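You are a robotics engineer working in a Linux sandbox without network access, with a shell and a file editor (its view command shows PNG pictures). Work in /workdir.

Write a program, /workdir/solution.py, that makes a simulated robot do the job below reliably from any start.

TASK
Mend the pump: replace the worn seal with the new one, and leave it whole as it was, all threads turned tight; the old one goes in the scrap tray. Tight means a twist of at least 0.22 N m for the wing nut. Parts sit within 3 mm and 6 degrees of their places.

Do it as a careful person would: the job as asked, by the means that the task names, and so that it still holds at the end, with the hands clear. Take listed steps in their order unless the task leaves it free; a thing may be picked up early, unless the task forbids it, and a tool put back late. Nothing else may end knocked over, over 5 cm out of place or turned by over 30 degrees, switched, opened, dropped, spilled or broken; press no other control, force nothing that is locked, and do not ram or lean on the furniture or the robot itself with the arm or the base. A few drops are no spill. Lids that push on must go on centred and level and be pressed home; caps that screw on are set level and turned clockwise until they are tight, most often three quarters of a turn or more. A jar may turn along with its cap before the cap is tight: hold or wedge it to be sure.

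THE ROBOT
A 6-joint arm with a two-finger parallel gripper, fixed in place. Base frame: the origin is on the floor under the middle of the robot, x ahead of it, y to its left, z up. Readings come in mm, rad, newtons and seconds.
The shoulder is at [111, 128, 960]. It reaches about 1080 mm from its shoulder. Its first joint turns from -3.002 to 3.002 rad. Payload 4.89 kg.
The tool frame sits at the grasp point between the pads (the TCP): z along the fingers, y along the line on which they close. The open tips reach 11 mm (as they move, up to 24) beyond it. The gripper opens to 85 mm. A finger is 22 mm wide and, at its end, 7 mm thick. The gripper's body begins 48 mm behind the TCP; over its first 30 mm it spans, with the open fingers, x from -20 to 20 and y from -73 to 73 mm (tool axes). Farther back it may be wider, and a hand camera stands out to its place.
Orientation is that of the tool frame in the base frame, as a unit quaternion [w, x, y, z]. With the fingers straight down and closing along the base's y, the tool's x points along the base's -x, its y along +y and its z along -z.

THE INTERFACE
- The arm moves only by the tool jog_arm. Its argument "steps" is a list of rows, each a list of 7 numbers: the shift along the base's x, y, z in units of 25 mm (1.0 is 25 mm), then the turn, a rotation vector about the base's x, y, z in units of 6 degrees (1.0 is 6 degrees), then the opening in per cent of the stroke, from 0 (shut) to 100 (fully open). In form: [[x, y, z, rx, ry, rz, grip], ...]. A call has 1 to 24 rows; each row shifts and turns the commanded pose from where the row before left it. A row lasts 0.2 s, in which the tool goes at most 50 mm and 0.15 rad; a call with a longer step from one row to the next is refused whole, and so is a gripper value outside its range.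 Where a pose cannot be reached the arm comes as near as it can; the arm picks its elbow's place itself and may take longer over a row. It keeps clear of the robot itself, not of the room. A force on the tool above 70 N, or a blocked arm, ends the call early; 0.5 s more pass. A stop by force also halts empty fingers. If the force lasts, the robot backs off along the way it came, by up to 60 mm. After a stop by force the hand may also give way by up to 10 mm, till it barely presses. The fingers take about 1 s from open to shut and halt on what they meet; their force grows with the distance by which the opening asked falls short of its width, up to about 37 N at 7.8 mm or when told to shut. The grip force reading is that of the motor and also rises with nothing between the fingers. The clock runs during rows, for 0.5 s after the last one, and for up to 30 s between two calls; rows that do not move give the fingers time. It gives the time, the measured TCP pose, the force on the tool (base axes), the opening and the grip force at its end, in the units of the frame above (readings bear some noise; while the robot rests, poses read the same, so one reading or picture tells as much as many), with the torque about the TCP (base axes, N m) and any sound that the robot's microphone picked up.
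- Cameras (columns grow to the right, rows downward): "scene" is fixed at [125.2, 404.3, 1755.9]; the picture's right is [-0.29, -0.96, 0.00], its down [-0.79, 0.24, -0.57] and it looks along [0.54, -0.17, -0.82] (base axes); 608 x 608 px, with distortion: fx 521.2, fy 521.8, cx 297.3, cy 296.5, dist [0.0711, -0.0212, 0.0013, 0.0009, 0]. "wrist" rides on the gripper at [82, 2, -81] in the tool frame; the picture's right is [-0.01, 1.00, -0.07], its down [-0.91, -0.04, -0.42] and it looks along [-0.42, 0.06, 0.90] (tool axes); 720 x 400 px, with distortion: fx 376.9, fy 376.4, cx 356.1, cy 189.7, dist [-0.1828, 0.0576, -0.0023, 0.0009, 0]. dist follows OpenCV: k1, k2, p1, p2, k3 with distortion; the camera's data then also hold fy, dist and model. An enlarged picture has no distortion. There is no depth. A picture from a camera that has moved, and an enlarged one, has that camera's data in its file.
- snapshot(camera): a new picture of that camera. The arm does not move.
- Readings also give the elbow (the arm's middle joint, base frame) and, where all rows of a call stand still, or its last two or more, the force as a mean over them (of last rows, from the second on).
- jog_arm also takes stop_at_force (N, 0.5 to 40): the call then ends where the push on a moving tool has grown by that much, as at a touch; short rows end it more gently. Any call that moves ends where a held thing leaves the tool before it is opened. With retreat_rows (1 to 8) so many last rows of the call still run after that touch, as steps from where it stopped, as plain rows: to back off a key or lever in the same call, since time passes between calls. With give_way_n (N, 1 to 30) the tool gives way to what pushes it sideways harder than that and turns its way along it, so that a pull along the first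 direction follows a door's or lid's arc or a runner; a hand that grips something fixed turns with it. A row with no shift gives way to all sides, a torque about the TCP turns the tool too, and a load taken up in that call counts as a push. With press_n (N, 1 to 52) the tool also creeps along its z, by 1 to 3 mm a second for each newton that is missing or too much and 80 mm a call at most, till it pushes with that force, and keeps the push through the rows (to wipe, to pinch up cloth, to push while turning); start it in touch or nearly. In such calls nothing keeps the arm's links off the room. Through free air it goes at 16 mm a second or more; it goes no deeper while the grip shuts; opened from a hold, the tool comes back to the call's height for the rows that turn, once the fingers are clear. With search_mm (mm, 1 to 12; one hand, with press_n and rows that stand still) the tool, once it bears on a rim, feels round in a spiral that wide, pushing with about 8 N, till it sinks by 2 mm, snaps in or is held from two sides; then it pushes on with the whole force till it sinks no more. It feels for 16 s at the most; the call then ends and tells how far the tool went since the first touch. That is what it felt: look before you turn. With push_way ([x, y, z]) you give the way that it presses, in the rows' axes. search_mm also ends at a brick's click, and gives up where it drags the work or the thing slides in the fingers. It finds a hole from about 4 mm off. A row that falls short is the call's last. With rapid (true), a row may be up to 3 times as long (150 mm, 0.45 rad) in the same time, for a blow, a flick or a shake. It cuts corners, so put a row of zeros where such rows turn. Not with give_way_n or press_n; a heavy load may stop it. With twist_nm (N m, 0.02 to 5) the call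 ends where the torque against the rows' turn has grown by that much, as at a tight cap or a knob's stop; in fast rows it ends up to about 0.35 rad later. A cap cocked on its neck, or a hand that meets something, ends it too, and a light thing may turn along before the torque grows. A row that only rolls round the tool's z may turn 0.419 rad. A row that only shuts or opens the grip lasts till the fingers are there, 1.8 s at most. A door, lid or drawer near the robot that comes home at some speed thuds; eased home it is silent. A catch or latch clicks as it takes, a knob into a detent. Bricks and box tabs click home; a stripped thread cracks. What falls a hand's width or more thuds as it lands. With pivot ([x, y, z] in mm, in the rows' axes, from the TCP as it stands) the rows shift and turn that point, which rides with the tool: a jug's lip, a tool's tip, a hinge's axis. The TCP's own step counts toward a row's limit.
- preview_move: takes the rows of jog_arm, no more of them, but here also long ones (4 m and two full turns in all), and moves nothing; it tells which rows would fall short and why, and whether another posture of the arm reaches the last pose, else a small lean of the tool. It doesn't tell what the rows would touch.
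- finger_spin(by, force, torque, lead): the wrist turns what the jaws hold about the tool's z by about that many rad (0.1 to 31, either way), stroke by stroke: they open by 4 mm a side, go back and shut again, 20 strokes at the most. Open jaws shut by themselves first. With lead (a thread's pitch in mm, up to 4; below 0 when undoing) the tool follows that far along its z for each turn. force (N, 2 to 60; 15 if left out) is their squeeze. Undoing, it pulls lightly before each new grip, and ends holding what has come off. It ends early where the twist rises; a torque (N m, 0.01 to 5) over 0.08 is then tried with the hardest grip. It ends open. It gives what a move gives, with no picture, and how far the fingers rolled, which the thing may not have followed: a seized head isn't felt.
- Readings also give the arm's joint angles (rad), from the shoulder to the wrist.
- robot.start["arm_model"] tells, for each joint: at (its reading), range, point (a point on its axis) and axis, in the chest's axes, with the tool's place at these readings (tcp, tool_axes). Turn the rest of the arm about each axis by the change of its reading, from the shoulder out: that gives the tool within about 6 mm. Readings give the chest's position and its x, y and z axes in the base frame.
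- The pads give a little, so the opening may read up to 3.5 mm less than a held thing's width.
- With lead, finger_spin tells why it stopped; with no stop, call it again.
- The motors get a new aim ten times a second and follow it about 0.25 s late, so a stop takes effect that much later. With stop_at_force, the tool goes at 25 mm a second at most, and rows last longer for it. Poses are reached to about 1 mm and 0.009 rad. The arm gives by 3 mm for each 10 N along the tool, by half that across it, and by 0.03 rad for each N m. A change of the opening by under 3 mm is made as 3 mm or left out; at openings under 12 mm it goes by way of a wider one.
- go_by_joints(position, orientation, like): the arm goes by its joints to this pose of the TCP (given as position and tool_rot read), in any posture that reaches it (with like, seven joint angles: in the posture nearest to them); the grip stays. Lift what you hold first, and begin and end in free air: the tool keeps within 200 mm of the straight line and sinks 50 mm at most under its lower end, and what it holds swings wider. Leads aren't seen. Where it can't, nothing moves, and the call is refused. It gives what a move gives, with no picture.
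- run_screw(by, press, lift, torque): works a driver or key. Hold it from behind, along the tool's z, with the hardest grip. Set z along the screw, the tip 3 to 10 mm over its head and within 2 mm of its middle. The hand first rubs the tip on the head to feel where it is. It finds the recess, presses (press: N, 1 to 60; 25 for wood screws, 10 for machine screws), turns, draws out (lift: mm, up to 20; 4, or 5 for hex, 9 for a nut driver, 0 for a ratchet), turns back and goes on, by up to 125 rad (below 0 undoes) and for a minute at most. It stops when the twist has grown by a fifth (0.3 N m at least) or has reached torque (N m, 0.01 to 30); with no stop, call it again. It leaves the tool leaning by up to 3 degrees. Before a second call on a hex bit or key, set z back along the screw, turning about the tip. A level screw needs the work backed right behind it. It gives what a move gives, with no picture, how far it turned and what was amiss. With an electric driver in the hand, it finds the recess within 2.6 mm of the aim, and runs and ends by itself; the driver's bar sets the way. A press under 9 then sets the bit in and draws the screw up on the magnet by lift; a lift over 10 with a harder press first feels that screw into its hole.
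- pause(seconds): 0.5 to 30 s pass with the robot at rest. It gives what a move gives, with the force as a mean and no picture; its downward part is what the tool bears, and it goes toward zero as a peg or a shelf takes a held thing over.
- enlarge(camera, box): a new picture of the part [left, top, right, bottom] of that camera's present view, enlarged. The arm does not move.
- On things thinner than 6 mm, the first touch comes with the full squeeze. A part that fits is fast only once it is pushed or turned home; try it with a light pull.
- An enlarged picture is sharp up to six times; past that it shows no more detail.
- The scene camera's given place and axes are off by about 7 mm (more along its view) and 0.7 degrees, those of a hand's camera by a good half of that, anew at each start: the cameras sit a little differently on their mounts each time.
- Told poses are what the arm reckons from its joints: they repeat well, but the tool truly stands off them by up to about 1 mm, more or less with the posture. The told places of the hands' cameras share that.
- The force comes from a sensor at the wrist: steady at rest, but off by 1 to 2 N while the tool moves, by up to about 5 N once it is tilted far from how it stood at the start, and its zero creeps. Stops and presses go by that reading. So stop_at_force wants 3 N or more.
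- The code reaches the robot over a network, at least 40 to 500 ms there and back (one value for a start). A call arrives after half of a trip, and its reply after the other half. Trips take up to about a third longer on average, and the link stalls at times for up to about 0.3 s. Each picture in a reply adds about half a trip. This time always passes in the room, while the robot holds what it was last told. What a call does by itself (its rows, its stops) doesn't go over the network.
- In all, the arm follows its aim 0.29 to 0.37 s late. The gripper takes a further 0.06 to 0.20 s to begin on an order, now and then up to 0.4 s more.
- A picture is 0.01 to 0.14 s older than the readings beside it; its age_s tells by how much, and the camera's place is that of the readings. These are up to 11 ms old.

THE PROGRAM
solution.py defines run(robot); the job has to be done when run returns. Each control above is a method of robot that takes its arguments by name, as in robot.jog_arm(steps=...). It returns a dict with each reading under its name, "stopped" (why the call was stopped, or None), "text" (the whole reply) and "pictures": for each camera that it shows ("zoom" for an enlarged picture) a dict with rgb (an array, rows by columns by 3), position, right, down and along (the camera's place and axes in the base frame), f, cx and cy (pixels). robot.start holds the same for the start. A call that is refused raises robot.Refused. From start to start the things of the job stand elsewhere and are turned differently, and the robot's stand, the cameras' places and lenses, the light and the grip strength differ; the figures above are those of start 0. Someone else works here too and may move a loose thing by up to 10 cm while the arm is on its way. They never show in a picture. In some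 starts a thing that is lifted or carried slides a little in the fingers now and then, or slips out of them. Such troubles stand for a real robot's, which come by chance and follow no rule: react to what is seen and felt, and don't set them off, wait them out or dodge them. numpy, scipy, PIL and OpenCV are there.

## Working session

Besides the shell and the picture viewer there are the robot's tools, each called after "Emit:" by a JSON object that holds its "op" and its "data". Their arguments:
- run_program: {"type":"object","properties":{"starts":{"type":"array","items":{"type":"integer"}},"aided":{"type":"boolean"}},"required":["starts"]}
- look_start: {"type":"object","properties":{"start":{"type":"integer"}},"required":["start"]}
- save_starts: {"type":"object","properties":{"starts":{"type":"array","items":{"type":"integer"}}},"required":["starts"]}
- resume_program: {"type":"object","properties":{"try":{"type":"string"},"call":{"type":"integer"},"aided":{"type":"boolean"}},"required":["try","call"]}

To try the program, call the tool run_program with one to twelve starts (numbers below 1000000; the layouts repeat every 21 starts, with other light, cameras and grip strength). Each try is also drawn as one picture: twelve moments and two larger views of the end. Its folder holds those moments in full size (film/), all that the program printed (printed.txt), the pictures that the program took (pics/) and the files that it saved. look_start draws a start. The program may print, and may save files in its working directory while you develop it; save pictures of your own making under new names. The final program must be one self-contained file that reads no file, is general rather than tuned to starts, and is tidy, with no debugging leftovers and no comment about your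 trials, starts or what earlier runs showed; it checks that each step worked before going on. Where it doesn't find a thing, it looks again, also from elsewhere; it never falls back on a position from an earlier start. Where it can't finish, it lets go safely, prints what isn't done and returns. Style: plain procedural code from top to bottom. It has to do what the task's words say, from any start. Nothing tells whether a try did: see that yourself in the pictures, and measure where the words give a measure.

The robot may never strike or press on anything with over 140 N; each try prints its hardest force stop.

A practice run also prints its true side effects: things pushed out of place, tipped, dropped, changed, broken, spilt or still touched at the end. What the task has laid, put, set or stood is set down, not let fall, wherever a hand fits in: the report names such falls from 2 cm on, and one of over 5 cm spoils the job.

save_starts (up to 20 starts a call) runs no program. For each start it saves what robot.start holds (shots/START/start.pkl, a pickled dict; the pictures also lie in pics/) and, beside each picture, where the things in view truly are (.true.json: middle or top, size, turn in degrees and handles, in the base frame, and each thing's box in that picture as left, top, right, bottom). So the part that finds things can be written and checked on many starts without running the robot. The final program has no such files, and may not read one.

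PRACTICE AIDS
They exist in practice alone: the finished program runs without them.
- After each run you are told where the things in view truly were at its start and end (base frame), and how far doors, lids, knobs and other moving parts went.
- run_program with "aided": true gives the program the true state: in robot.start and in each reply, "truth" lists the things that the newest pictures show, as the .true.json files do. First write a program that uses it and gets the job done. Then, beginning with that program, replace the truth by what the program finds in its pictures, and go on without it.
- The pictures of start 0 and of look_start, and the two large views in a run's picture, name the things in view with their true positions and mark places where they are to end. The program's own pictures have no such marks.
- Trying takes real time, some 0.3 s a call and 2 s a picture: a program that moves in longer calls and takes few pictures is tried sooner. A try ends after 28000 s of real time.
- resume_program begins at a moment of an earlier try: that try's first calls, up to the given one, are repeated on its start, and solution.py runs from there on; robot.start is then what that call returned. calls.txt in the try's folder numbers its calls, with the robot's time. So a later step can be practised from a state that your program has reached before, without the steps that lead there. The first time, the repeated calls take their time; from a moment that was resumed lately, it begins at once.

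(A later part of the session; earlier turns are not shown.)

```bash
cd /workdir && cat src/d_motion.py src/e_survey.py src/f_find.py
```

```text
# ---------------------------------------------------------------- the arm

SHOULDER = np.array([60.0, 0.0, 960.0])
REACH, ROLL_LIMIT, FULL_OPENING = 814.0, 3.02, 85.0
# Balls (x, y, z, radius) round the hand and its camera, in the tool's axes.
HAND_BALLS = np.array([(0, side * y, z, r) for side in (1, -1) for y, z, r in ((26, 8, 13), (40, -25, 20), (48, -62, 24))]
                      + [(0, 0, z, 44) for z in (-100, -145, -190, -235, -270)] + [(80, 0, -92, 34)], float)


def arm_plane(position, along):
    """For a tool pose: how far the arm is stretched, its plane's normal, and the tool's x at roll 0."""
    wrist = position - 242 * along - SHOULDER
    swing = np.arctan2(wrist[1], wrist[0]) - np.arcsin(134 / max(np.hypot(*wrist[:2]), 135))
    normal = heading(swing + TURN / 4)
    inward = unit(np.cross(normal, along))
    return np.linalg.norm(wrist + 100 * inward - 134 * normal), normal, inward


def roll_of(position, axes):
    inward = arm_plane(position, axes[:, 2])[2]
    return np.arctan2(np.cross(inward, axes[:, 0]) @ axes[:, 2], inward @ axes[:, 0])


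def rolled(position, along, roll):
    x = rot(along * roll) @ arm_plane(position, along)[2]
    return np.column_stack([x, np.cross(along, x), along])


def pointing_down(yaw):
    return np.column_stack([heading(yaw), heading(yaw - TURN / 4), -UP])


def within_reach(position, axes):
    """These axes, leant outward just enough for the arm to reach the position."""
    for _ in range(400):
        stretch, normal, _ = arm_plane(position, axes[:, 2])
        if stretch <= REACH:
            break
        axes = rot(-0.003 * normal) @ axes
    return axes


def at_roll(position, roll):
    return rolled(position, within_reach(position, pointing_down(0.0))[:, 2], roll)


def arm_balls(position, axes):
    _, normal, inward = arm_plane(position, axes[:, 2])
    wrist = position - 242 * axes[:, 2]
    joint = wrist + 100 * inward - 127 * normal
    links = [wrist + a * inward + b * normal for a, b in ((50, 0), (100, 0), (125, 0), (100, -45), (100, -90))]
    links += [joint - 20 * normal] + [joint + d * unit(SHOULDER - joint) for d in range(0, 300, 45)]
    return (np.vstack([position + HAND_BALLS[:, :3] @ axes.T, links]),
            np.append(HAND_BALLS[:, 3], np.full(len(links), 44)))


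def note(reply):
    w, x, y, z = reply["tool_rot"]
    arm.update(position=np.array(reply["position"], float), axes=Rotation.from_quat([x, y, z, w]).as_matrix(),
               force=np.array(reply.get("mean force", reply["contact_force"]), float),
               torque=np.array(reply["wrist_torque"], float), width=reply["width"],
               roll=reply["joint angles"][6], stopped=reply.get("stopped"))


def wake(robot):
    note(robot.start)
    lens = robot.start["pictures"]["wrist"]
    arm.update(robot=robot, aim=arm["position"], aim_axes=arm["axes"], opening=FULL_OPENING, bias=np.zeros(6),
               lens=lens, mount=(np.array(lens["position"]) - arm["position"]) @ arm["axes"],
               mount_axes=np.array([lens["right"], lens["down"], lens["along"]]) @ arm["axes"])


def row(shift=(0, 0, 0), turn=(0, 0, 0), opening=None):
    if opening is not None:
        arm["opening"] = opening
    return [*map(float, np.divide(shift, 25)), *map(float, np.degrees(turn) / 6),
            float(100 * arm["opening"] / FULL_OPENING)]


def jog(rows, **options):
    """Runs the rows and keeps track of the commanded pose. False if something stopped them."""
    for first in range(0, len(rows), 24):
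        note(arm["robot"].jog_arm(steps=rows[first:first + 24], **options))
        for step in rows[first:first + 24]:
            arm["aim"] = arm["aim"] + 25 * np.array(step[:3])
            arm["aim_axes"] = rot(6 * np.radians(step[3:6])) @ arm["aim_axes"]
        arm["aim"] = arm["position"] - np.clip(0.75 * (arm["position"] - arm["aim"]), -1, 1)
        arm["aim_axes"] = rot(-np.clip(0.75 * rotvec(arm["axes"] @ arm["aim_axes"].T), -0.008, 0.008)) @ arm["axes"]
        if arm["stopped"] or "press_n" in options:
            arm["aim"][2] = arm["position"][2]
        if arm["stopped"]:
            return False
    return True


def rows_between(start, start_axes, end, end_axes, pace=40):
    """Rows along a straight line, pace mm each at most, that keep the wrist's roll inside its range."""
    rolls = roll_of(start, start_axes), roll_of(end, end_axes)
    count = max(int(np.ceil(np.linalg.norm(end - start) / pace)), int(abs(rolls[1] - rolls[0]) / 0.2), 1)
    while True:
        frames = [rolled(start + (end - start) * t, unit(start_axes[:, 2] * (1 - t) + end_axes[:, 2] * t),
                         rolls[0] * (1 - t) + rolls[1] * t) for t in np.linspace(0, 1, count + 1)]
        turns = [rotvec(b @ a.T) for a, b in zip(frames, frames[1:])]
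        if np.linalg.norm(turns, axis=1).max() < 0.148:
            return [row((end - start) / count, turn) for turn in turns]
        count += 1


def roll_rows(angle, along, pace=0.41, shift=(0, 0, 0)):
    count = max(int(np.ceil(abs(angle) / pace)), 1)
    return [row(np.divide(shift, count), along * angle / count)] * count


def move(position, axes=None, pace=40, **options):
    axes = arm["aim_axes"] if axes is None else axes
    return jog(rows_between(arm["aim"], arm["aim_axes"], position, within_reach(position, axes), pace), **options)


def rise(height, pace=40, **options):
    return move(arm["aim"] + height * UP, pace=pace, **options)


def settle(position, axes, tolerance=0.25):
    """Moves there and corrects until the measured place is right."""
    for _ in range(4):
        move(position, axes)
        if apart(arm["position"], position) < tolerance and abs(arm["position"][2] - position[2]) < 3 * tolerance:
            break


def set_opening(opening):
    jog([row(opening=opening)])


def travel(position, axes, hanging=25):
    """Goes up, across above everything on the table, and down. What the hand holds hangs that far below the TCP."""
    height = max(work["top"] + hanging + 22, position[2])
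    if apart(arm["aim"], position) > 15 or np.linalg.norm(rotvec(axes @ arm["aim_axes"].T)) > 0.35:
        if arm["aim"][2] < height - 8:
            move(np.append(arm["aim"][:2], min(height, work["top"] + hanging + 22)))
        if height > position[2]:
            move(np.append(position[:2], height), axes)
    move(position, axes)


def snapshot():
    picture = arm["robot"].snapshot(camera="wrist")["pictures"]["wrist"]
    return make_view(picture, arm["position"], arm["axes"], arm["width"])


def close_up(point, radius):
    """An enlarged picture of the ball of that radius round the point."""
    lens = arm["lens"]
    local = arm["mount_axes"] @ ((point - arm["position"]) @ arm["axes"] - arm["mount"])
    flat = local[:2] / local[2]
    size = np.array(np.shape(lens["rgb"])[1::-1])
    middle = np.array([lens["cx"], lens["cy"]]) + lens["f"] * flat * (1 + lens.get("dist", [0])[0] * min(flat @ flat, 1))
    half = np.clip(radius * lens["f"] / local[2], size[1] / 10, size[1] / 2 - 1)
    middle = np.clip(middle, half, size - half)
    reply = arm["robot"].enlarge(camera="wrist", box=[int(v) for v in (*(middle - half), *(middle + half))])
    return make_view(reply["pictures"]["zoom"], arm["position"], arm["axes"], arm["width"])


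# ---------------------------------------------------------------- the table

CELL = 4.0
GRID = np.stack(np.meshgrid(np.arange(100, 1300, CELL), np.arange(-900, 1100, CELL), [0.0], indexing="ij"), -1)[:, :, 0]
BENCH_HEIGHTS = np.arange(700.0, 781.0, 10.0)


def is_red(rgb):
    return (rgb[..., 0] > 1.85 * rgb[..., 1] + 4) & (rgb[..., 0] > 1.5 * rgb[..., 2] + 4)


def is_blue(rgb):
    return (rgb[..., 2] > 1.7 * rgb[..., 0] + 8) & (rgb[..., 2] > 1.25 * rgb[..., 1] + 4)


def is_teal(rgb):
    return (np.minimum(rgb[..., 1], 1.25 * rgb[..., 2]) > 1.4 * rgb[..., 0] + 3) & ~is_blue(rgb)


def from_above(view, z):
    """The view laid onto the level grid at height z, and where it is valid."""
    return sample(view["rgb"], project(view, GRID + z * UP)).astype(np.float32), in_sight(view, GRID + z * UP)


def ring_mean(image, inner, outer):
    span = np.arange(-int(outer / CELL), int(outer / CELL) + 1) * CELL
    radius = np.hypot(span, span[:, None])
    kernel = ((radius >= inner) & (radius <= outer)).astype(np.float32)
    return cv2.filter2D(image.astype(np.float32), -1, kernel / kernel.sum())


def peaks(score, count, spacing, least):
    score, found = score.copy(), []
    while len(found) < count and score.max() > least:
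        found.append(GRID[np.unravel_index(score.argmax(), score.shape)].copy())
        score[apart(GRID, found[-1]) < spacing] = least
    return found


def sweep(azimuths, radius=600):
    views = []
    for azimuth in azimuths:
        position = SHOULDER + radius * heading(azimuth) + 220 * UP
        move(position, rot(0.1 * heading(azimuth - TURN / 4)) @ pointing_down(azimuth + np.pi))
        views.append(snapshot())
    return views


def spot_pump(views):
    """Rough poses of what looks like the pump, a dark disc over a teal flange, the likeliest first."""
    level = BENCH_HEIGHTS.mean()
    likeness = np.zeros(GRID.shape[:2])
    for view in views:
        rgb, seen = from_above(view, level + 170)
        dark = seen & (rgb.max(2) < 0.6 * np.percentile(view["rgb"].max(2), 85)) & (rgb.max(2) < 1.5 * rgb.min(2) + 8)
        rgb, seen = from_above(view, level + 115)
        likeness += ring_mean(dark, 0, 45) ** 2 * np.minimum(ring_mean(seen & is_teal(rgb), 48, 75), 0.25)
    found = []
    for place in peaks(likeness, 3, 80, 0.03):
        near = sorted(views, key=lambda view: apart(view["eye"], place))[:3]
        guesses = [np.array([*place[:2], z, 0, 0, 0, scale]) for z in BENCH_HEIGHTS for scale in (0.86, 0.92, 0.98, 1.05)]
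        pose = fit(near, WHOLE_PUMP, search(near, WHOLE_PUMP, guesses, 30, 3)[0], [5, 5, 10, 0, 0, 0, 0.04], 5)
        found.append((support(near, WHOLE_PUMP, pose, 1.5), pose))
    return [pose for _, pose in sorted(found, key=lambda item: -item[0])]


def spot_tray(views):
    """The middle of the red tray's floor, or None."""
    best, place = 0.45, None
    for view in views:
        rgb, seen = from_above(view, work["table"] + 20)
        red = (seen & is_red(rgb) & (apart(GRID, work["pump"]) < 650)).astype(np.uint8)
        for outline in cv2.findContours(cv2.morphologyEx(red, cv2.MORPH_OPEN, np.ones((2, 2))), cv2.RETR_EXTERNAL,
                                        cv2.CHAIN_APPROX_SIMPLE)[0]:
            (column, line_), sides, _ = cv2.minAreaRect(outline)
            match = (cv2.contourArea(outline) / max(sides[0] * sides[1], 1)
                     - np.abs(np.sort(sides) * CELL / [95, 125] - 1).sum())
            if match > best:
                best, place = match, GRID[round(line_), round(column)] + (work["table"] + 4) * UP
    return place


def spot_blue(views):
    """Places of blue patches of the seal's size, the likeliest first."""
    likeness = np.zeros(GRID.shape[:2])
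    for view in views:
        rgb, seen = from_above(view, work["table"] + 10)
        blue = seen & is_blue(rgb)
        likeness += np.maximum(ring_mean(blue, 0, 14) - 2 * ring_mean(blue, 22, 32), 0)
    return peaks(likeness * (apart(GRID, work["pump"]) < 550), 3, 40, 0.25)


def bare_table(views):
    """The cells that have the table top's colour in every view that shows them."""
    bare, count = np.ones(GRID.shape[:2], bool), np.zeros(GRID.shape[:2])
    laid = [from_above(view, work["table"]) for view in views]
    tints = [np.diff(np.log(cv2.medianBlur(rgb, 3) + 10), axis=2) for rgb, _ in laid]
    near = apart(GRID, work["pump"]) < 220
    samples = np.vstack([tint[seen & near] for tint, (_, seen) in zip(tints, laid)])
    wood = np.median(samples[samples.sum(1) < np.median(samples.sum(1))], axis=0)
    for tint, (_, seen) in zip(tints, laid):
        bare &= ~seen | (np.linalg.norm(tint - wood, axis=2) < 0.07 + 0.2 * np.linalg.norm(wood))
        count += seen
    labels, _ = ndimage.label(ndimage.binary_opening(ndimage.binary_closing(bare & (count > 1)), iterations=3))
    return labels == 1 + np.bincount(labels.ravel(), minlength=2)[1:].argmax()


# ---------------------------------------------------------------- finding the work

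def new_part(name, shape, pose, width, tips, radius, height):
    """width is where the fingers grip it, tips how far above its foot they end."""
    scale = pose[6]
    work["parts"][name] = {"name": name, "shape": shape, "pose": pose, "width": width * scale, "tips": tips * scale,
                           "radius": radius * scale, "height": height * scale, "place": "pump"}


def seat_of(kind, offset=(0, 0, 0)):
    """The pose of a part that is home on the pump."""
    return np.append(placed(work["pump"], offset + SEAT[kind] * UP), work["pump"][3:])


def turned(pose, angle):
    return pose + angle * (np.arange(7) == 5)


def raised(pose, height):
    return pose + height * (np.arange(7) == 2)


def circle_pump(pose):
    """Looks at the pump from all round. Gives the views and the pose that each suggests, or None if it is not there."""
    views, poses = [], []
    for roll, offset in ((0, (60, 0, -105)), (-2.6, (10, 0, -60)), (-1.3, (5, 20, -55)), (0, (0, -20, -50)),
                         (1.3, (15, 10, -60)), (2.6, (5, -10, -50))):
        position = placed(pose, INLET_TOP * UP) + rolled(pose[:3], -UP, 0) @ offset
        move(position, at_roll(position, roll))
        views.append(close_up(placed(pose, 160 * UP), 90))
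        seen = search(views[-1:], WHOLE_PUMP, [pose], 24, 1.2)[0]
        if support(views[-1:], WHOLE_PUMP, fit(views[-1:], WHOLE_PUMP, seen, [9, 9, 15, 0, 0, 0, 0], 3), 0.5) < 0.42:
            return None
        poses.append(seen)
    return views, poses


def calibrate(views, poses):
    """Solves for the pump's pose and for how the camera really sits on the hand."""
    equations, values = [np.diag([0.01, 0.01, 0.02, 0.2, 0.2, 0.2])], [np.zeros(6)]
    for view, pose in zip(views, poses):
        ray = unit(placed(pose, 190 * UP) - view["eye"])
        across = np.eye(3) - np.outer(ray, ray)
        equations.append(np.hstack([across, -across @ view["axes"].T]))
        values.append(across @ (pose - poses[0])[:3])
    solution = np.linalg.lstsq(np.vstack(equations), np.concatenate(values), rcond=None)[0]
    bias, trials = arm["bias"] + np.append(solution[3:], np.zeros(3)), []
    for change in (-0.03, 0, 0.03):
        arm["bias"] = bias
        pose = poses[0] + [*(solution[:3] - 190 * change * UP), 0, 0, 0, change]
        pose = fit(views, WHOLE_PUMP, pose, [1, 1, 3, 0, 0, 0, 0.01], 2, [1, 1, 1, 0.001, 0.001, 0.001])
        pose = fit(views, WHOLE_PUMP, pose, [5, 5, 5, 0, 0, 0, 0.05], 0.8, [4, 4, 4, 0.008, 0.008, 0.008])
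        trials.append((support(views, WHOLE_PUMP, pose), pose, arm["bias"]))
    match, pose, arm["bias"] = max(trials, key=lambda trial: trial[0])
    return pose if match > 0.6 else None


def pump_yaw(views, pose):
    """The yaw at which three nut hubs match, and of its three repeats the one with the spout right."""
    hubs = {"edges": np.vstack([circle(r, SEAT["nut"] + 12, stud) for stud in STUDS for r in (7.35, 3.35)]), "solids": []}
    pose = search(views, hubs, [turned(pose, a) for a in np.arange(0, TURN / 3, 0.02)], 0, 1.2)[0]
    pose[5] = fit(views, hubs, pose, [0.3, 0.3, 1, 0, 0, 0.05, 0], 1.5)[5]
    spout = np.array([[(x, y, 155) for x in (-58, -64, -70, -76) for y in (-8, 0, 8)]])
    choices = [turned(pose, i * TURN / 3) for i in range(3)]
    colour = [np.mean([np.ptp(sample(view["tone"], project(view, placed(choice, spout))), axis=2) for view in views])
              for choice in choices]
    return choices[int(np.argmin(colour))]


def touch_inlet(pose):
    """The height of the casing's inlet, felt with the shut finger tips."""
    axes = at_roll(placed(pose, (INLET_TOP + 40) * UP), 1.5)
    position = placed(pose, INLET_TOP * UP) + 19 * pose[6] * axes[:, 1] - tip_depth(0) * axes[:, 2]
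    arm["opening"] = 0
    move(position + 25 * UP, axes)
    set_opening(0)
    if move(position - 15 * UP, axes, pace=2, stop_at_force=4):
        raise RuntimeError("the pump was not felt where it was seen")
    rise(2)
    rise(-4, pace=0.5, stop_at_force=3)
    height = arm["position"][2] + tip_depth(0) * arm["axes"][2, 2]
    rise(40)
    return height


def measure_pump(rough):
    """Measures the pump closely and notes its parts. False if it is not at the rough pose."""
    arm["bias"] = np.zeros(6)
    circled = circle_pump(rough)
    pose = calibrate(*circled) if circled else None
    if pose is None:
        arm["bias"] = np.zeros(6)
        return False
    views = circled[0]
    pose = pump_yaw(views, pose)
    error = touch_inlet(pose) - placed(pose, INLET_TOP * UP)[2]
    arm["bias"][:3] -= error * arm["mount_axes"][:, 2]
    pose = fit(views, WHOLE_PUMP, raised(pose, error), [5, 5, 0, 0, 0, 0, 0], 1, [4, 4, 4, 0.008, 0.008, 0.008])
    work.update(pump=pose, table=pose[2], top=placed(pose, INLET_TOP * UP)[2], parts={})
    for number, stud in enumerate(STUDS):
        guesses = [turned(raised(seat_of("nut", stud), z), a) for a in np.arange(18) * np.pi / 18 for z in (0.5, 2.5)]
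        nut = fit(views, NUT, search(views, NUT, guesses, 0, 1)[0], [0.3, 0.3, 2, 0, 0, 0.2, 0], 1.5)
        new_part(f"nut {number + 1}", NUT, nut, 14.7, 2.2, 18, 21)
        work["parts"][f"nut {number + 1}"]["stud"] = stud
    new_part("casing", CASING, seat_of("casing"), 41.7, 62, 82, 83)
    new_part("impeller", IMPELLER, seat_of("impeller"), 24.9, 11, 43, 21)
    new_part("spring", SPRING, seat_of("spring"), 27.1, 2.5, 14, 14.3)
    new_part("worn seal", SEAL, seat_of("seal"), 28.8, 2.5, 15, 14.3)
    new_part("new seal", SEAL, seat_of("seal"), 28.8, 2.5, 15, 14.3)
    return True


def find_work():
    """Finds the pump, the scrap tray, the new seal and the bare table, looking from new places until all are found."""
    views = []
    for radius, shift in ((600, 0), (680, 0.18), (520, -0.18), (640, -0.3)):
        arm["opening"] = FULL_OPENING
        move(np.append(arm["aim"][:2], max(arm["aim"][2], SHOULDER[2] + 90)))
        views = sweep(np.arange(-0.65, 1.2, 0.36) + shift, radius)
        if "pump" not in work and not any(measure_pump(rough) for rough in spot_pump(views)[:1]):
            continue
        work.update(bare=bare_table(views), tray=spot_tray(views))
        blue = spot_blue(views)
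        if blue and work["tray"] is not None:
            seal = work["parts"]["new seal"]
            seal["pose"][:3], seal["place"] = blue[0] + (work["table"] + 2) * UP, "table"
            return
    raise RuntimeError("the pump, the scrap tray or the new seal was not found")


def check_pump(view, shape):
    """Corrects the pump's pose from a fresh view, since it may have been nudged."""
    pose = search([view], shape, [work["pump"]], 8, 0.8)[0]
    pose = fit([view], shape, pose, [2, 2, 0, 0, 0, 0.03, 0], 1.2)
    if support([view], shape, pose) > 0.4:
        work["pump"] = pose
```

```bash
cd /workdir && cat src/g_handle.py src/h_job.py src/z_dev.py
```

```text
# ---------------------------------------------------------------- handling parts

def obstacles(but):
    """Upright cylinders (x, y, radius, top) round the pump and the parts on the table."""
    pump = work["pump"]
    pieces = [((0, 0, 121), 71), ((52, 0, 105), 36), ((0, 0, 176), 52), ((0, 0, INLET_TOP), 21), ((-65, 0, 166), 21)]
    pieces += [(stud + 199 * UP, 18) for stud in STUDS]
    found = [(*placed(pump, top), radius * pump[6]) for top, radius in pieces]
    found += [(*(part["pose"][:3] + part["height"] * UP), part["radius"]) for part in work["parts"].values()
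              if part["place"] == "table" and part is not but]
    return np.array(found)


def awkwardness(position, axes, part):
    """A cost for a hand pose by the table: infinite if it is out of reach or touches something."""
    stretch, normal, _ = arm_plane(position, axes[:, 2])
    roll = roll_of(position, axes)
    if stretch > REACH or abs(roll) > ROLL_LIMIT:
        return np.inf
    centres, radii = arm_balls(position, axes)
    things = obstacles(part)
    beside, over = apart(centres[:, None], things) - things[:, 3], centres[:, None, 2] - things[:, 2]
    room = (np.hypot(beside.clip(0), over.clip(0)).min(1) - radii).min()
    room = min(room, (centres[:, 2] - radii - work["table"])[radii > 21].min())
    if room < 2:
        return np.inf
    inward = max(axes[:, 2] @ np.cross(UP, normal), 0)
    return 4 * max(25 - room, 0) + 5 * abs(roll) + 60 * np.arccos(min(-axes[2, 2], 1)) + 300 * inward


def hand_for(part, pose):
    """The hand pose that puts the held part at this pose."""
    offset, axes = part["hold"]
    hand = axes_of(pose) @ axes.T
    return pose[:3] - hand @ offset, hand


def pose_from(foot, axes, scale):
    lean = np.cross(UP, axes[:, 2])
    tilt = lean * np.arctan2(np.linalg.norm(lean), axes[2, 2]) / max(np.linalg.norm(lean), 1e-9)
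    level = rot(-tilt) @ axes
    return np.array([*foot, *tilt[:2], np.arctan2(level[1, 0], level[0, 0]), scale])


def held_pose(part):
    offset, axes = part["hold"]
    return pose_from(arm["position"] + arm["axes"] @ offset, arm["axes"] @ axes, part["pose"][6])


def note_hold(part, pose):
    part["hold"] = (pose[:3] - arm["position"]) @ arm["axes"], arm["axes"].T @ axes_of(pose)
    part["place"] = "hand"


def holding(part):
    return part["width"] - 7 < arm["width"] < part["width"] + 4


def picture_of(part, pose, margin):
    return close_up(pose[:3] + 0.6 * part["height"] * axes_of(pose)[:, 2], part["radius"] + margin)


def look_in_hand(part):
    """Measures how the part sits in the fingers. False if it is gone or cannot be made out."""
    if not holding(part):
        return False
    pose, shape = held_pose(part), part["shape"]
    view = picture_of(part, pose, 7)
    if shape is SEAL:
        squash = min((arm["width"] + 0.5) / part["width"], 1)
        shape = {"edges": shape["edges"] * [1, squash, 1, 1, squash, 1], "solids": shape["solids"]}
    guesses = [turned(pose, yaw) for yaw in (np.arange(-5, 6) * 0.09 if shape is NUT else [0])]
    pose = fit([view], shape, search([view], shape, guesses, 1.5, 0.3)[0], [0.3, 0.3, 0.05, 0.01, 0.01, 0.1, 0], 0.8)
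    if support([view], shape, pose) < 0.35:
        return False
    note_hold(part, pose)
    return True


def close_on(part):
    """Shuts the fingers on the part, which centres itself between them."""
    set_opening(0)
    pose = part["pose"].copy()
    pose[:3] -= arm["axes"][:, 1] * ((pose[:3] - arm["position"]) @ arm["axes"][:, 1])
    if part["shape"] is SEAL or part["shape"] is SPRING:
        pose[5] = np.arctan2(arm["axes"][1, 1], arm["axes"][0, 1]) + TURN / 4
    if not holding(part):
        return False
    note_hold(part, pose)
    look_in_hand(part)
    return True


def open_width(part):
    return part["width"] + (17 if part["shape"] is NUT else 14)


def grip_at(part, axes):
    """The hand pose with these axes that grips the part; a leaning hand keeps its lower corner as high."""
    lean = np.hypot(*axes[:2, 2])
    tips = part["pose"][:3] + (part["tips"] + 11 * abs(axes[2, 0])) * UP + 4 * lean * axes[:, 2] * [1, 1, 0]
    return tips - tip_depth(part["width"]) * axes[:, 2], axes


def grip_on_table(part):
    """The best hand pose for a part on the table: upright if that can be reached, else leaning."""
    pose = part["pose"]
    ring = part["shape"] is SEAL or part["shape"] is SPRING
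    yaws = pose[5] + np.arange(0, TURN, TURN / 72 if ring else np.pi)
    for leans in ([0], np.arange(-1.15, 1.16, 0.05)):
        grips = [grip_at(part, pointing_down(yaw) @ rot([0, lean, 0])) for yaw in yaws for lean in leans]
        costs = [awkwardness(*grip, part) for grip in grips]
        if np.isfinite(min(costs)):
            return grips[int(np.argmin(costs))]
    raise RuntimeError(f"the {part['name']} cannot be reached")


def recognise(part, views, reach):
    """Looks for the part standing within reach of where it is thought to be."""
    shape, pose = part["shape"], part["pose"]
    yaws = [0]
    if shape is NUT:
        yaws = np.arange(-6, 6) * np.pi / 12
    found = search(views[-1:], shape, [turned(pose, yaw) for yaw in yaws], reach, 0.8)[0]
    found = fit(views[-1:], shape, found, [2, 2, 0, 0, 0, 0.2, 0], 1.5)
    if support(views[-1:], shape, found) < 0.35:
        return False
    part["pose"] = found
    return True


def pick_up(part):
    """Takes a part from the table, looking from above it and once more just before the fingers shut."""
    for _ in range(4):
        position, axes = grip_on_table(part)
        arm["opening"] = max(open_width(part), 45)
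        travel(position + 50 * UP, axes)
        views = [picture_of(part, part["pose"], 16)]
        if not recognise(part, views, 14):
            raise RuntimeError(f"the {part['name']} was not found")
        position, axes = grip_on_table(part)
        arm["opening"] = open_width(part)
        move(position + (part["height"] - part["tips"] + 4) * UP, axes)
        if move(position, axes, pace=5, stop_at_force=8):
            views.append(picture_of(part, part["pose"], 7))
            if recognise(part, views, 3):
                settle(*grip_at(part, axes), 0.5)
                if close_on(part):
                    rise(20, pace=10)
                    return
                set_opening(open_width(part))
        rise(50)
    raise RuntimeError(f"the {part['name']} could not be picked up")


def free_spot(part):
    """A pose on the bare table for the held part, near the pump, with room for the part and the arm."""
    room = ndimage.distance_transform_edt(work["bare"]) * CELL
    room = np.minimum(room, apart(GRID, work["tray"]) - 80)
    for other in work["parts"].values():
        if other["place"] == "table":
            room = np.minimum(room, apart(GRID, other["pose"]) - other["radius"])
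    room -= part["radius"]
    cost = apart(GRID, work["pump"]) - 4 * np.minimum(room, 45)
    usable = (room > 22) & (apart(GRID, work["pump"]) > 140) & (np.abs(apart(GRID, SHOULDER) - 665) < 200)
    best = np.inf, None
    for place in peaks(np.where(usable, -cost, -1e4), 40, 28, -1e4):
        place_cost = cost[apart(GRID, place) < 1][0]
        if place_cost > best[0]:
            break
        for yaw in np.arange(0, TURN, TURN / 24):
            pose = np.array([*place[:2], work["table"], 0, 0, yaw, part["pose"][6]])
            best = min(best, (place_cost + 2 * awkwardness(*hand_for(part, pose), part), pose), key=lambda b: b[0])
    if best[1] is None:
        raise RuntimeError(f"there is no room to put the {part['name']} down")
    return best[1]


def carry(part, pose):
    travel(*hand_for(part, pose), hanging=part["hold"][0][2])


def set_down(part, pose):
    """Stands the held part at this pose, feeling for the surface before letting go."""
    carry(part, raised(pose, 25))
    look_in_hand(part)
    move(*hand_for(part, raised(pose, 5)), pace=10)
    if move(*hand_for(part, raised(pose, -6)), pace=1.5, stop_at_force=4.5):
        raise RuntimeError(f"no surface was felt under the {part['name']}")
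    part["pose"] = held_pose(part) * [1, 1, 0, 0, 0, 1, 1] + raised(np.zeros(7), pose[2])
    set_opening(open_width(part))
    part["place"] = "table"
    rise(35, pace=20)


def park(part):
    set_down(part, free_spot(part))


# ---------------------------------------------------------------- the wing nuts

def nut_grip(nut, roll):
    """The hand pose on a nut's hub at this roll of the wrist."""
    hub = nut["pose"][:3] + 6 * UP
    along = at_roll(hub + 26 * UP, 0)[:, 2]
    position = hub - (tip_depth(nut["width"]) + nut["tips"] - 6 + 6 * np.hypot(*along[:2])) * along
    return position, rolled(position, along, roll)


def take_new_grip(nut, roll):
    """Lets the nut go, rolls the wrist above its wings and comes down round it again."""
    above = arm["aim"] + 25 * UP
    axes = at_roll(above, arm["roll"])
    jog([row(opening=open_width(nut))] + rows_between(arm["aim"], arm["aim_axes"], above, axes)
        + roll_rows(roll - arm["roll"], axes[:, 2]))
    weightless = arm["force"][2]
    move(*nut_grip(nut, roll), pace=12)
    return weightless


def comes_off(unloaded):
    """A light pull tells a free nut from one that is on its thread."""
    start = arm["position"][2]
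    jog([row((4 + 0.3 * max(arm["force"][2] - unloaded, 0)) * UP), row(), row()])
    return arm["force"][2] - unloaded > -2.5 and arm["position"][2] - start > 1.5


def unscrew(nut):
    position, axes = nut_grip(nut, 0)
    wings = heading(nut["pose"][5]) @ axes
    roll = min(np.arctan2(wings[1], wings[0]) % np.pi, ROLL_LIMIT)
    arm["opening"] = open_width(nut)
    travel(position + 40 * UP, at_roll(position + 40 * UP, roll))
    unloaded = arm["force"][2]
    move(*nut_grip(nut, roll), pace=12)
    for stroke in range(12):
        jog([row(opening=0)] + roll_rows(-ROLL_LIMIT - arm["roll"], arm["aim_axes"][:, 2]))
        nut["pose"][2] += PITCH * (roll + ROLL_LIMIT) / (2 * ROLL_LIMIT)
        if nut["pose"][2] > seat_of("nut")[2] + 4.5 and comes_off(unloaded):
            nut["hold"] = np.array([0, 0, tip_depth(nut["width"]) + nut["tips"]]), np.diag([1.0, -1, -1])
            nut["place"] = "hand"
            rise(12, pace=4)
            look_in_hand(nut)
            return
        roll = ROLL_LIMIT
        unloaded = take_new_grip(nut, roll)
    raise RuntimeError(f"{nut['name']} does not come off")


PITCH = 1.0


def remove_nut(name):
    nut = work["parts"][name]
    unscrew(nut)
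    park(nut)


# ---------------------------------------------------------------- the parts on the shaft

def shaft_axes():
    """Hand axes over the pump that keep the fingers between the studs and the wrist near mid-roll."""
    top = placed(work["pump"], INLET_TOP * UP)
    return min((pointing_down(work["pump"][5] + a) for a in (0, np.pi)), key=lambda axes: abs(roll_of(top, axes)))


def lift_off(part, kind):
    arm["opening"] = max(open_width(part), 60)
    travel(placed(work["pump"], INLET_TOP * UP) + 45 * UP, shaft_axes())
    check_pump(close_up(placed(work["pump"], 145 * UP), 85), WHOLE_PUMP if kind == "casing" else OPEN_PUMP)
    part["pose"] = seat_of(kind)
    views = [picture_of(part, part["pose"], 7)]
    recognise(part, views, 2)
    arm["opening"] = open_width(part)
    position, axes = grip_at(part, shaft_axes())
    move(position + 22 * UP, axes)
    move(position, axes, pace=5, stop_at_force=8)
    views.append(picture_of(part, part["pose"], 7))
    recognise(part, views, 2)
    settle(*grip_at(part, axes), 0.4)
    if not close_on(part):
        raise RuntimeError(f"the {part['name']} could not be gripped")
    clear = placed(work["pump"], (STUD_TOP if kind == "casing" else SHAFT_TOP) * UP)[2] + 4
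    rise(clear - part["pose"][2], pace=5)


def remove_part(name):
    part = work["parts"][name]
    lift_off(part, name)
    park(part)


def scrap_seal(name):
    seal = work["parts"][name]
    lift_off(seal, "seal")
    position = work["tray"] + 230 * UP
    travel(position, at_roll(position, 0))
    work["tray"] = spot_tray([snapshot()])
    poses = [np.array([*work["tray"], 0, 0, yaw, seal["pose"][6]]) for yaw in np.arange(0, TURN, TURN / 24)]
    set_down(seal, min(poses, key=lambda pose: awkwardness(*hand_for(seal, pose), seal)))
    seal["place"] = "tray"


def bring_near(name):
    part = work["parts"][name]
    if grip_on_table(part)[1][2, 2] > -0.9999:
        pick_up(part)
        park(part)


NUDGES = [np.zeros(3)] + [r * heading(i * TURN / n) for r, n in ((0.5, 4), (0.9, 6), (1.5, 8)) for i in range(n)]


def lower_over(part, goal, entry, sink, force):
    """Lowers the held part over a pin whose top is at the height entry, trying beside it until it sinks that far."""
    for nudge in NUDGES:
        aim = goal + np.append(nudge, np.zeros(4))
        settle(*hand_for(part, raised(aim, entry + 2 - goal[2])))
        move(*hand_for(part, raised(aim, -2)), pace=1.5, stop_at_force=force)
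        log('held',held_pose(part)-goal, 'entry',entry-goal[2])
        if held_pose(part)[2] < entry - sink:
            return True
        rise(entry + 4 - held_pose(part)[2], pace=4)
        look_in_hand(part)
    return False


def press_seal(seal):
    """Presses the seal home with the finger tips on either side of the shaft."""
    top, opening = seat_of("seal")[:3] + seal["height"] * UP, 16 * seal["pose"][6]
    rise(seal["height"] + 4, pace=10)
    set_opening(opening)
    settle(np.append(top[:2], arm["aim"][2]), shaft_axes(), 0.4)
    move(top + (tip_depth(opening) - 2) * UP, pace=2, stop_at_force=6)
    for force in (10,20, 35, 50):
        jog([row()] * 8, press_n=force)
        log('tips above', arm["position"][2] - tip_depth(opening) - top[2])
    rise(20, pace=5)
    rise(40)


def fit_part(name):
    part, kind = work["parts"][name], name.split()[-1]
    pick_up(part)
    entry = placed(work["pump"], (STUD_TOP if kind == "casing" else SHAFT_TOP) * UP)[2]
    turn = 0
    if kind in ("seal", "spring"):
        turn = pose_from(UP, shaft_axes() @ part["hold"][1], 1)[5] - work["pump"][5]
    goal = turned(seat_of(kind), turn)
    carry(part, raised(goal, entry + 30 - goal[2]))
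    look_in_hand(part)
    if kind != "casing":
        check_pump(close_up(placed(work["pump"], 145 * UP), 85), OPEN_PUMP)
    goal = turned(seat_of(kind), turn)
    if not lower_over(part, goal, entry, 1 if kind == "seal" else 4, 6):
        raise RuntimeError(f"the {name} does not go on")
    for force in (12,18,24):
        if held_pose(part)[2] > goal[2] + 1:
            move(*hand_for(part, raised(goal, -6)), pace=1.5, stop_at_force=force)
            log('held',held_pose(part)-goal)
    look_in_hand(part)
    set_opening(open_width(part))
    part["place"], part["pose"] = "pump", goal
    if kind == "seal":
        press_seal(part)
    arm["opening"] = 60
    move(placed(work["pump"], INLET_TOP * UP) + 45 * UP, shaft_axes())
    check_pump(close_up(placed(work["pump"], 145 * UP), 85), WHOLE_PUMP if kind == "casing" else OPEN_PUMP)
    recognise(part, [picture_of(part, goal, 7)], 2)


def fit_nut(name):
    nut = work["parts"][name]
    pick_up(nut)
    entry = placed(work["pump"], STUD_TOP * UP)[2]
    goal = seat_of("nut", nut["stud"])
    goal[5] = pose_from(UP, at_roll(goal[:3] + 35 * UP, 0.04 - ROLL_LIMIT) @ nut["hold"][1], 1)[5]
    carry(nut, raised(goal, entry + 22 - goal[2]))
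    look_in_hand(nut)
    close_up(goal[:3], 22)
    unloaded = arm["force"][2]
    lower_over(nut, goal, entry, 1, 4.5)
    nut["pose"] = raised(goal, held_pose(nut)[2] - goal[2])
    for stroke in range(10):
        if stroke<5:
            jog([row(opening=0)] + roll_rows(ROLL_LIMIT - arm["roll"], arm["aim_axes"][:, 2], shift=-PITCH * UP * (1 + (stroke == 0))), twist_nm=0.15)
        else:
            set_opening(0)
            jog(roll_rows(ROLL_LIMIT - arm["roll"], arm["aim_axes"][:, 2], 0.127, shift=-PITCH * UP), twist_nm=0.1)
        stopped = arm["stopped"]
        nut["pose"][2] -= PITCH * (arm["roll"] + ROLL_LIMIT) / (2 * ROLL_LIMIT)
        view = picture_of(nut, nut["pose"], 7)
        log('est',nut["pose"][2]-goal[2],[(t['centre'],t['yaw'],t['tilt'],t['foot_top_z']) for t in DEV['truth'] if t['name']=='wing nut' and apart(np.array(t['centre']),goal)<15],goal[2])
        if stopped:
            for i in range(12):
                jog(roll_rows(0.04, arm["aim_axes"][:, 2], 0.02) + [row()] * 2)
                if arm["torque"][2] > 0.4 or arm["roll"]>3.0: break
            if arm["roll"]<=3.0: break
        if stroke == 0:
            log('comes off', comes_off(unloaded)); jog([row(-4*UP)])
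        take_new_grip(nut, -ROLL_LIMIT)
    set_opening(open_width(nut))
    rise(40)
    nut["place"] = "pump"
    picture_of(nut, goal, 7)
    log('end',[(t['centre'],t['yaw'],t['tilt'],t['foot_top_z']) for t in DEV['truth'] if t['name']=='wing nut' and apart(np.array(t['centre']),goal)<15])


STEPS = [("find the work", find_work), ("bring the new seal within reach", bring_near, "new seal")]
STEPS += [(f"take off nut {n}", remove_nut, f"nut {n}") for n in (1, 2, 3)]
STEPS += [(f"take off the {name}", remove_part, name) for name in ("casing", "impeller", "spring")]
STEPS += [("put the worn seal in the scrap tray", scrap_seal, "worn seal")]
STEPS += [(f"fit the {name}", fit_part, name) for name in ("new seal", "spring", "impeller", "casing")]
STEPS += [(f"fit and tighten nut {n}", fit_nut, f"nut {n}") for n in (3, 2, 1)]

# ================================================================ DEV HARNESS
import pickle, time, sys, traceback, os, inspect
np.set_printoptions(precision=2,suppress=True,linewidth=220)
DEV={'n':0,'t0':time.time(),'truth':[],'clock':0,'k':0}
def log(*a):
    with open('log.txt','a') as f: print('%4d %4.0f'%(DEV['n'],DEV['clock']),*a,file=f)
def _who():
    return '<'.join([f.function for f in inspect.stack(0)[2:9] if f.function not in ('call','jog','<lambda>','run','_w','<listcomp>','<genexpr>')][:3])
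class Spy:
    def __init__(s,r): s.r=r; s.start=r.start; s.Refused=r.Refused
    def __getattr__(s,name):
        def call(**k):
            r=getattr(s.r,name)(**k); DEV['n']+=1; DEV['clock']=r.get('clock',DEV['clock'])
            if r.get('truth'): DEV['truth']=r['truth']
            if 'position' in r:
                SK=('clock','position','tool_rot','contact_force','wrist_torque','width','grasp_force','joint angles','elbow','chest','mean force','joints allow')
                q=r['tool_rot']; R=Rotation.from_quat([q[1],q[2],q[3],q[0]]).as_matrix()
                log(_who(),np.array(r['position']),'ln %.1f rl %.2f'%(np.degrees(np.arccos(min(1,-R[2,2]))),r['joint angles'][6]),'F',r.get('mean force',r['contact_force']),'T',r['wrist_torque'],'w',r['width'],' '.join(l[:150] for l in r['text'].split('\n') if not l.startswith(SK)))
            return r
        return call
_mv=make_view
def make_view(picture,position,axes,width):
    v=_mv(picture,position,axes,width); v['n']=DEV['n']; os.makedirs('v',exist_ok=True)
    pickle.dump((dict(picture,rgb=None),position,axes,width,arm['bias'].copy(),DEV['truth']),open('v/%03d.pkl'%DEV['n'],'wb')); return v
_sup=support
def support(views,shape,pose,tolerance=0.25):
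    s=_sup(views,shape,pose,tolerance); name=[k for k,v in globals().items() if v is shape and k.isupper()] or ['SEAL']
    log('  SEE',_who(),name[0],[v['n'] for v in views],pose[:3],np.degrees(pose[3:6]),'k %.3f sup %.2f'%(pose[6],s))
    with open('sees.pkl','ab') as f: pickle.dump((views[-1]['n'],name[0],shape,pose.copy(),s),f)
    return s
def checkpoint(i):
    pickle.dump((i,DEV['n'],{k:v for k,v in arm.items() if k!='robot'},work),open('ck%02d.pkl'%i,'wb'))
    log('=== CHECKPOINT',i,'call',DEV['n'],'rt %.0f'%(time.time()-DEV['t0']),STEPS[i][0] if i<len(STEPS) else 'end')
def restore(robot):
    import glob
    f=open('/workdir/tmp/resume.txt').read().strip(); best=pickle.load(open(f,'rb')); log(robot.start.get('position'),best[2]['position'])
    i,DEV['n'],a,w=best; arm.update(a,robot=robot); work.update(w); note(robot.start); log('restored',f)
    for p in work['parts'].values(): p['shape']=globals()[[x for x in p['name'].upper().split() if x in globals()][0]]
    return i
def run(robot):
    robot=Spy(robot); first=0
    if 'arm_model' in robot.start and robot.start['clock']<1: wake(robot)
    else: first=restore(robot)
    try:
        for i in range(first,len(STEPS)):
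            if i>first: checkpoint(i)
            STEPS[i][1](*STEPS[i][2:])
            if i==0: log('pump',work['pump'],'bias',arm['bias'][:3],np.degrees(arm['bias'][3:]),'tray',work['tray'],[p['pose'] for p in work['parts'].values()])
        checkpoint(len(STEPS)); print('ALL DONE')
    except Exception:
        log(traceback.format_exc()); print(traceback.format_exc()[-500:])
```

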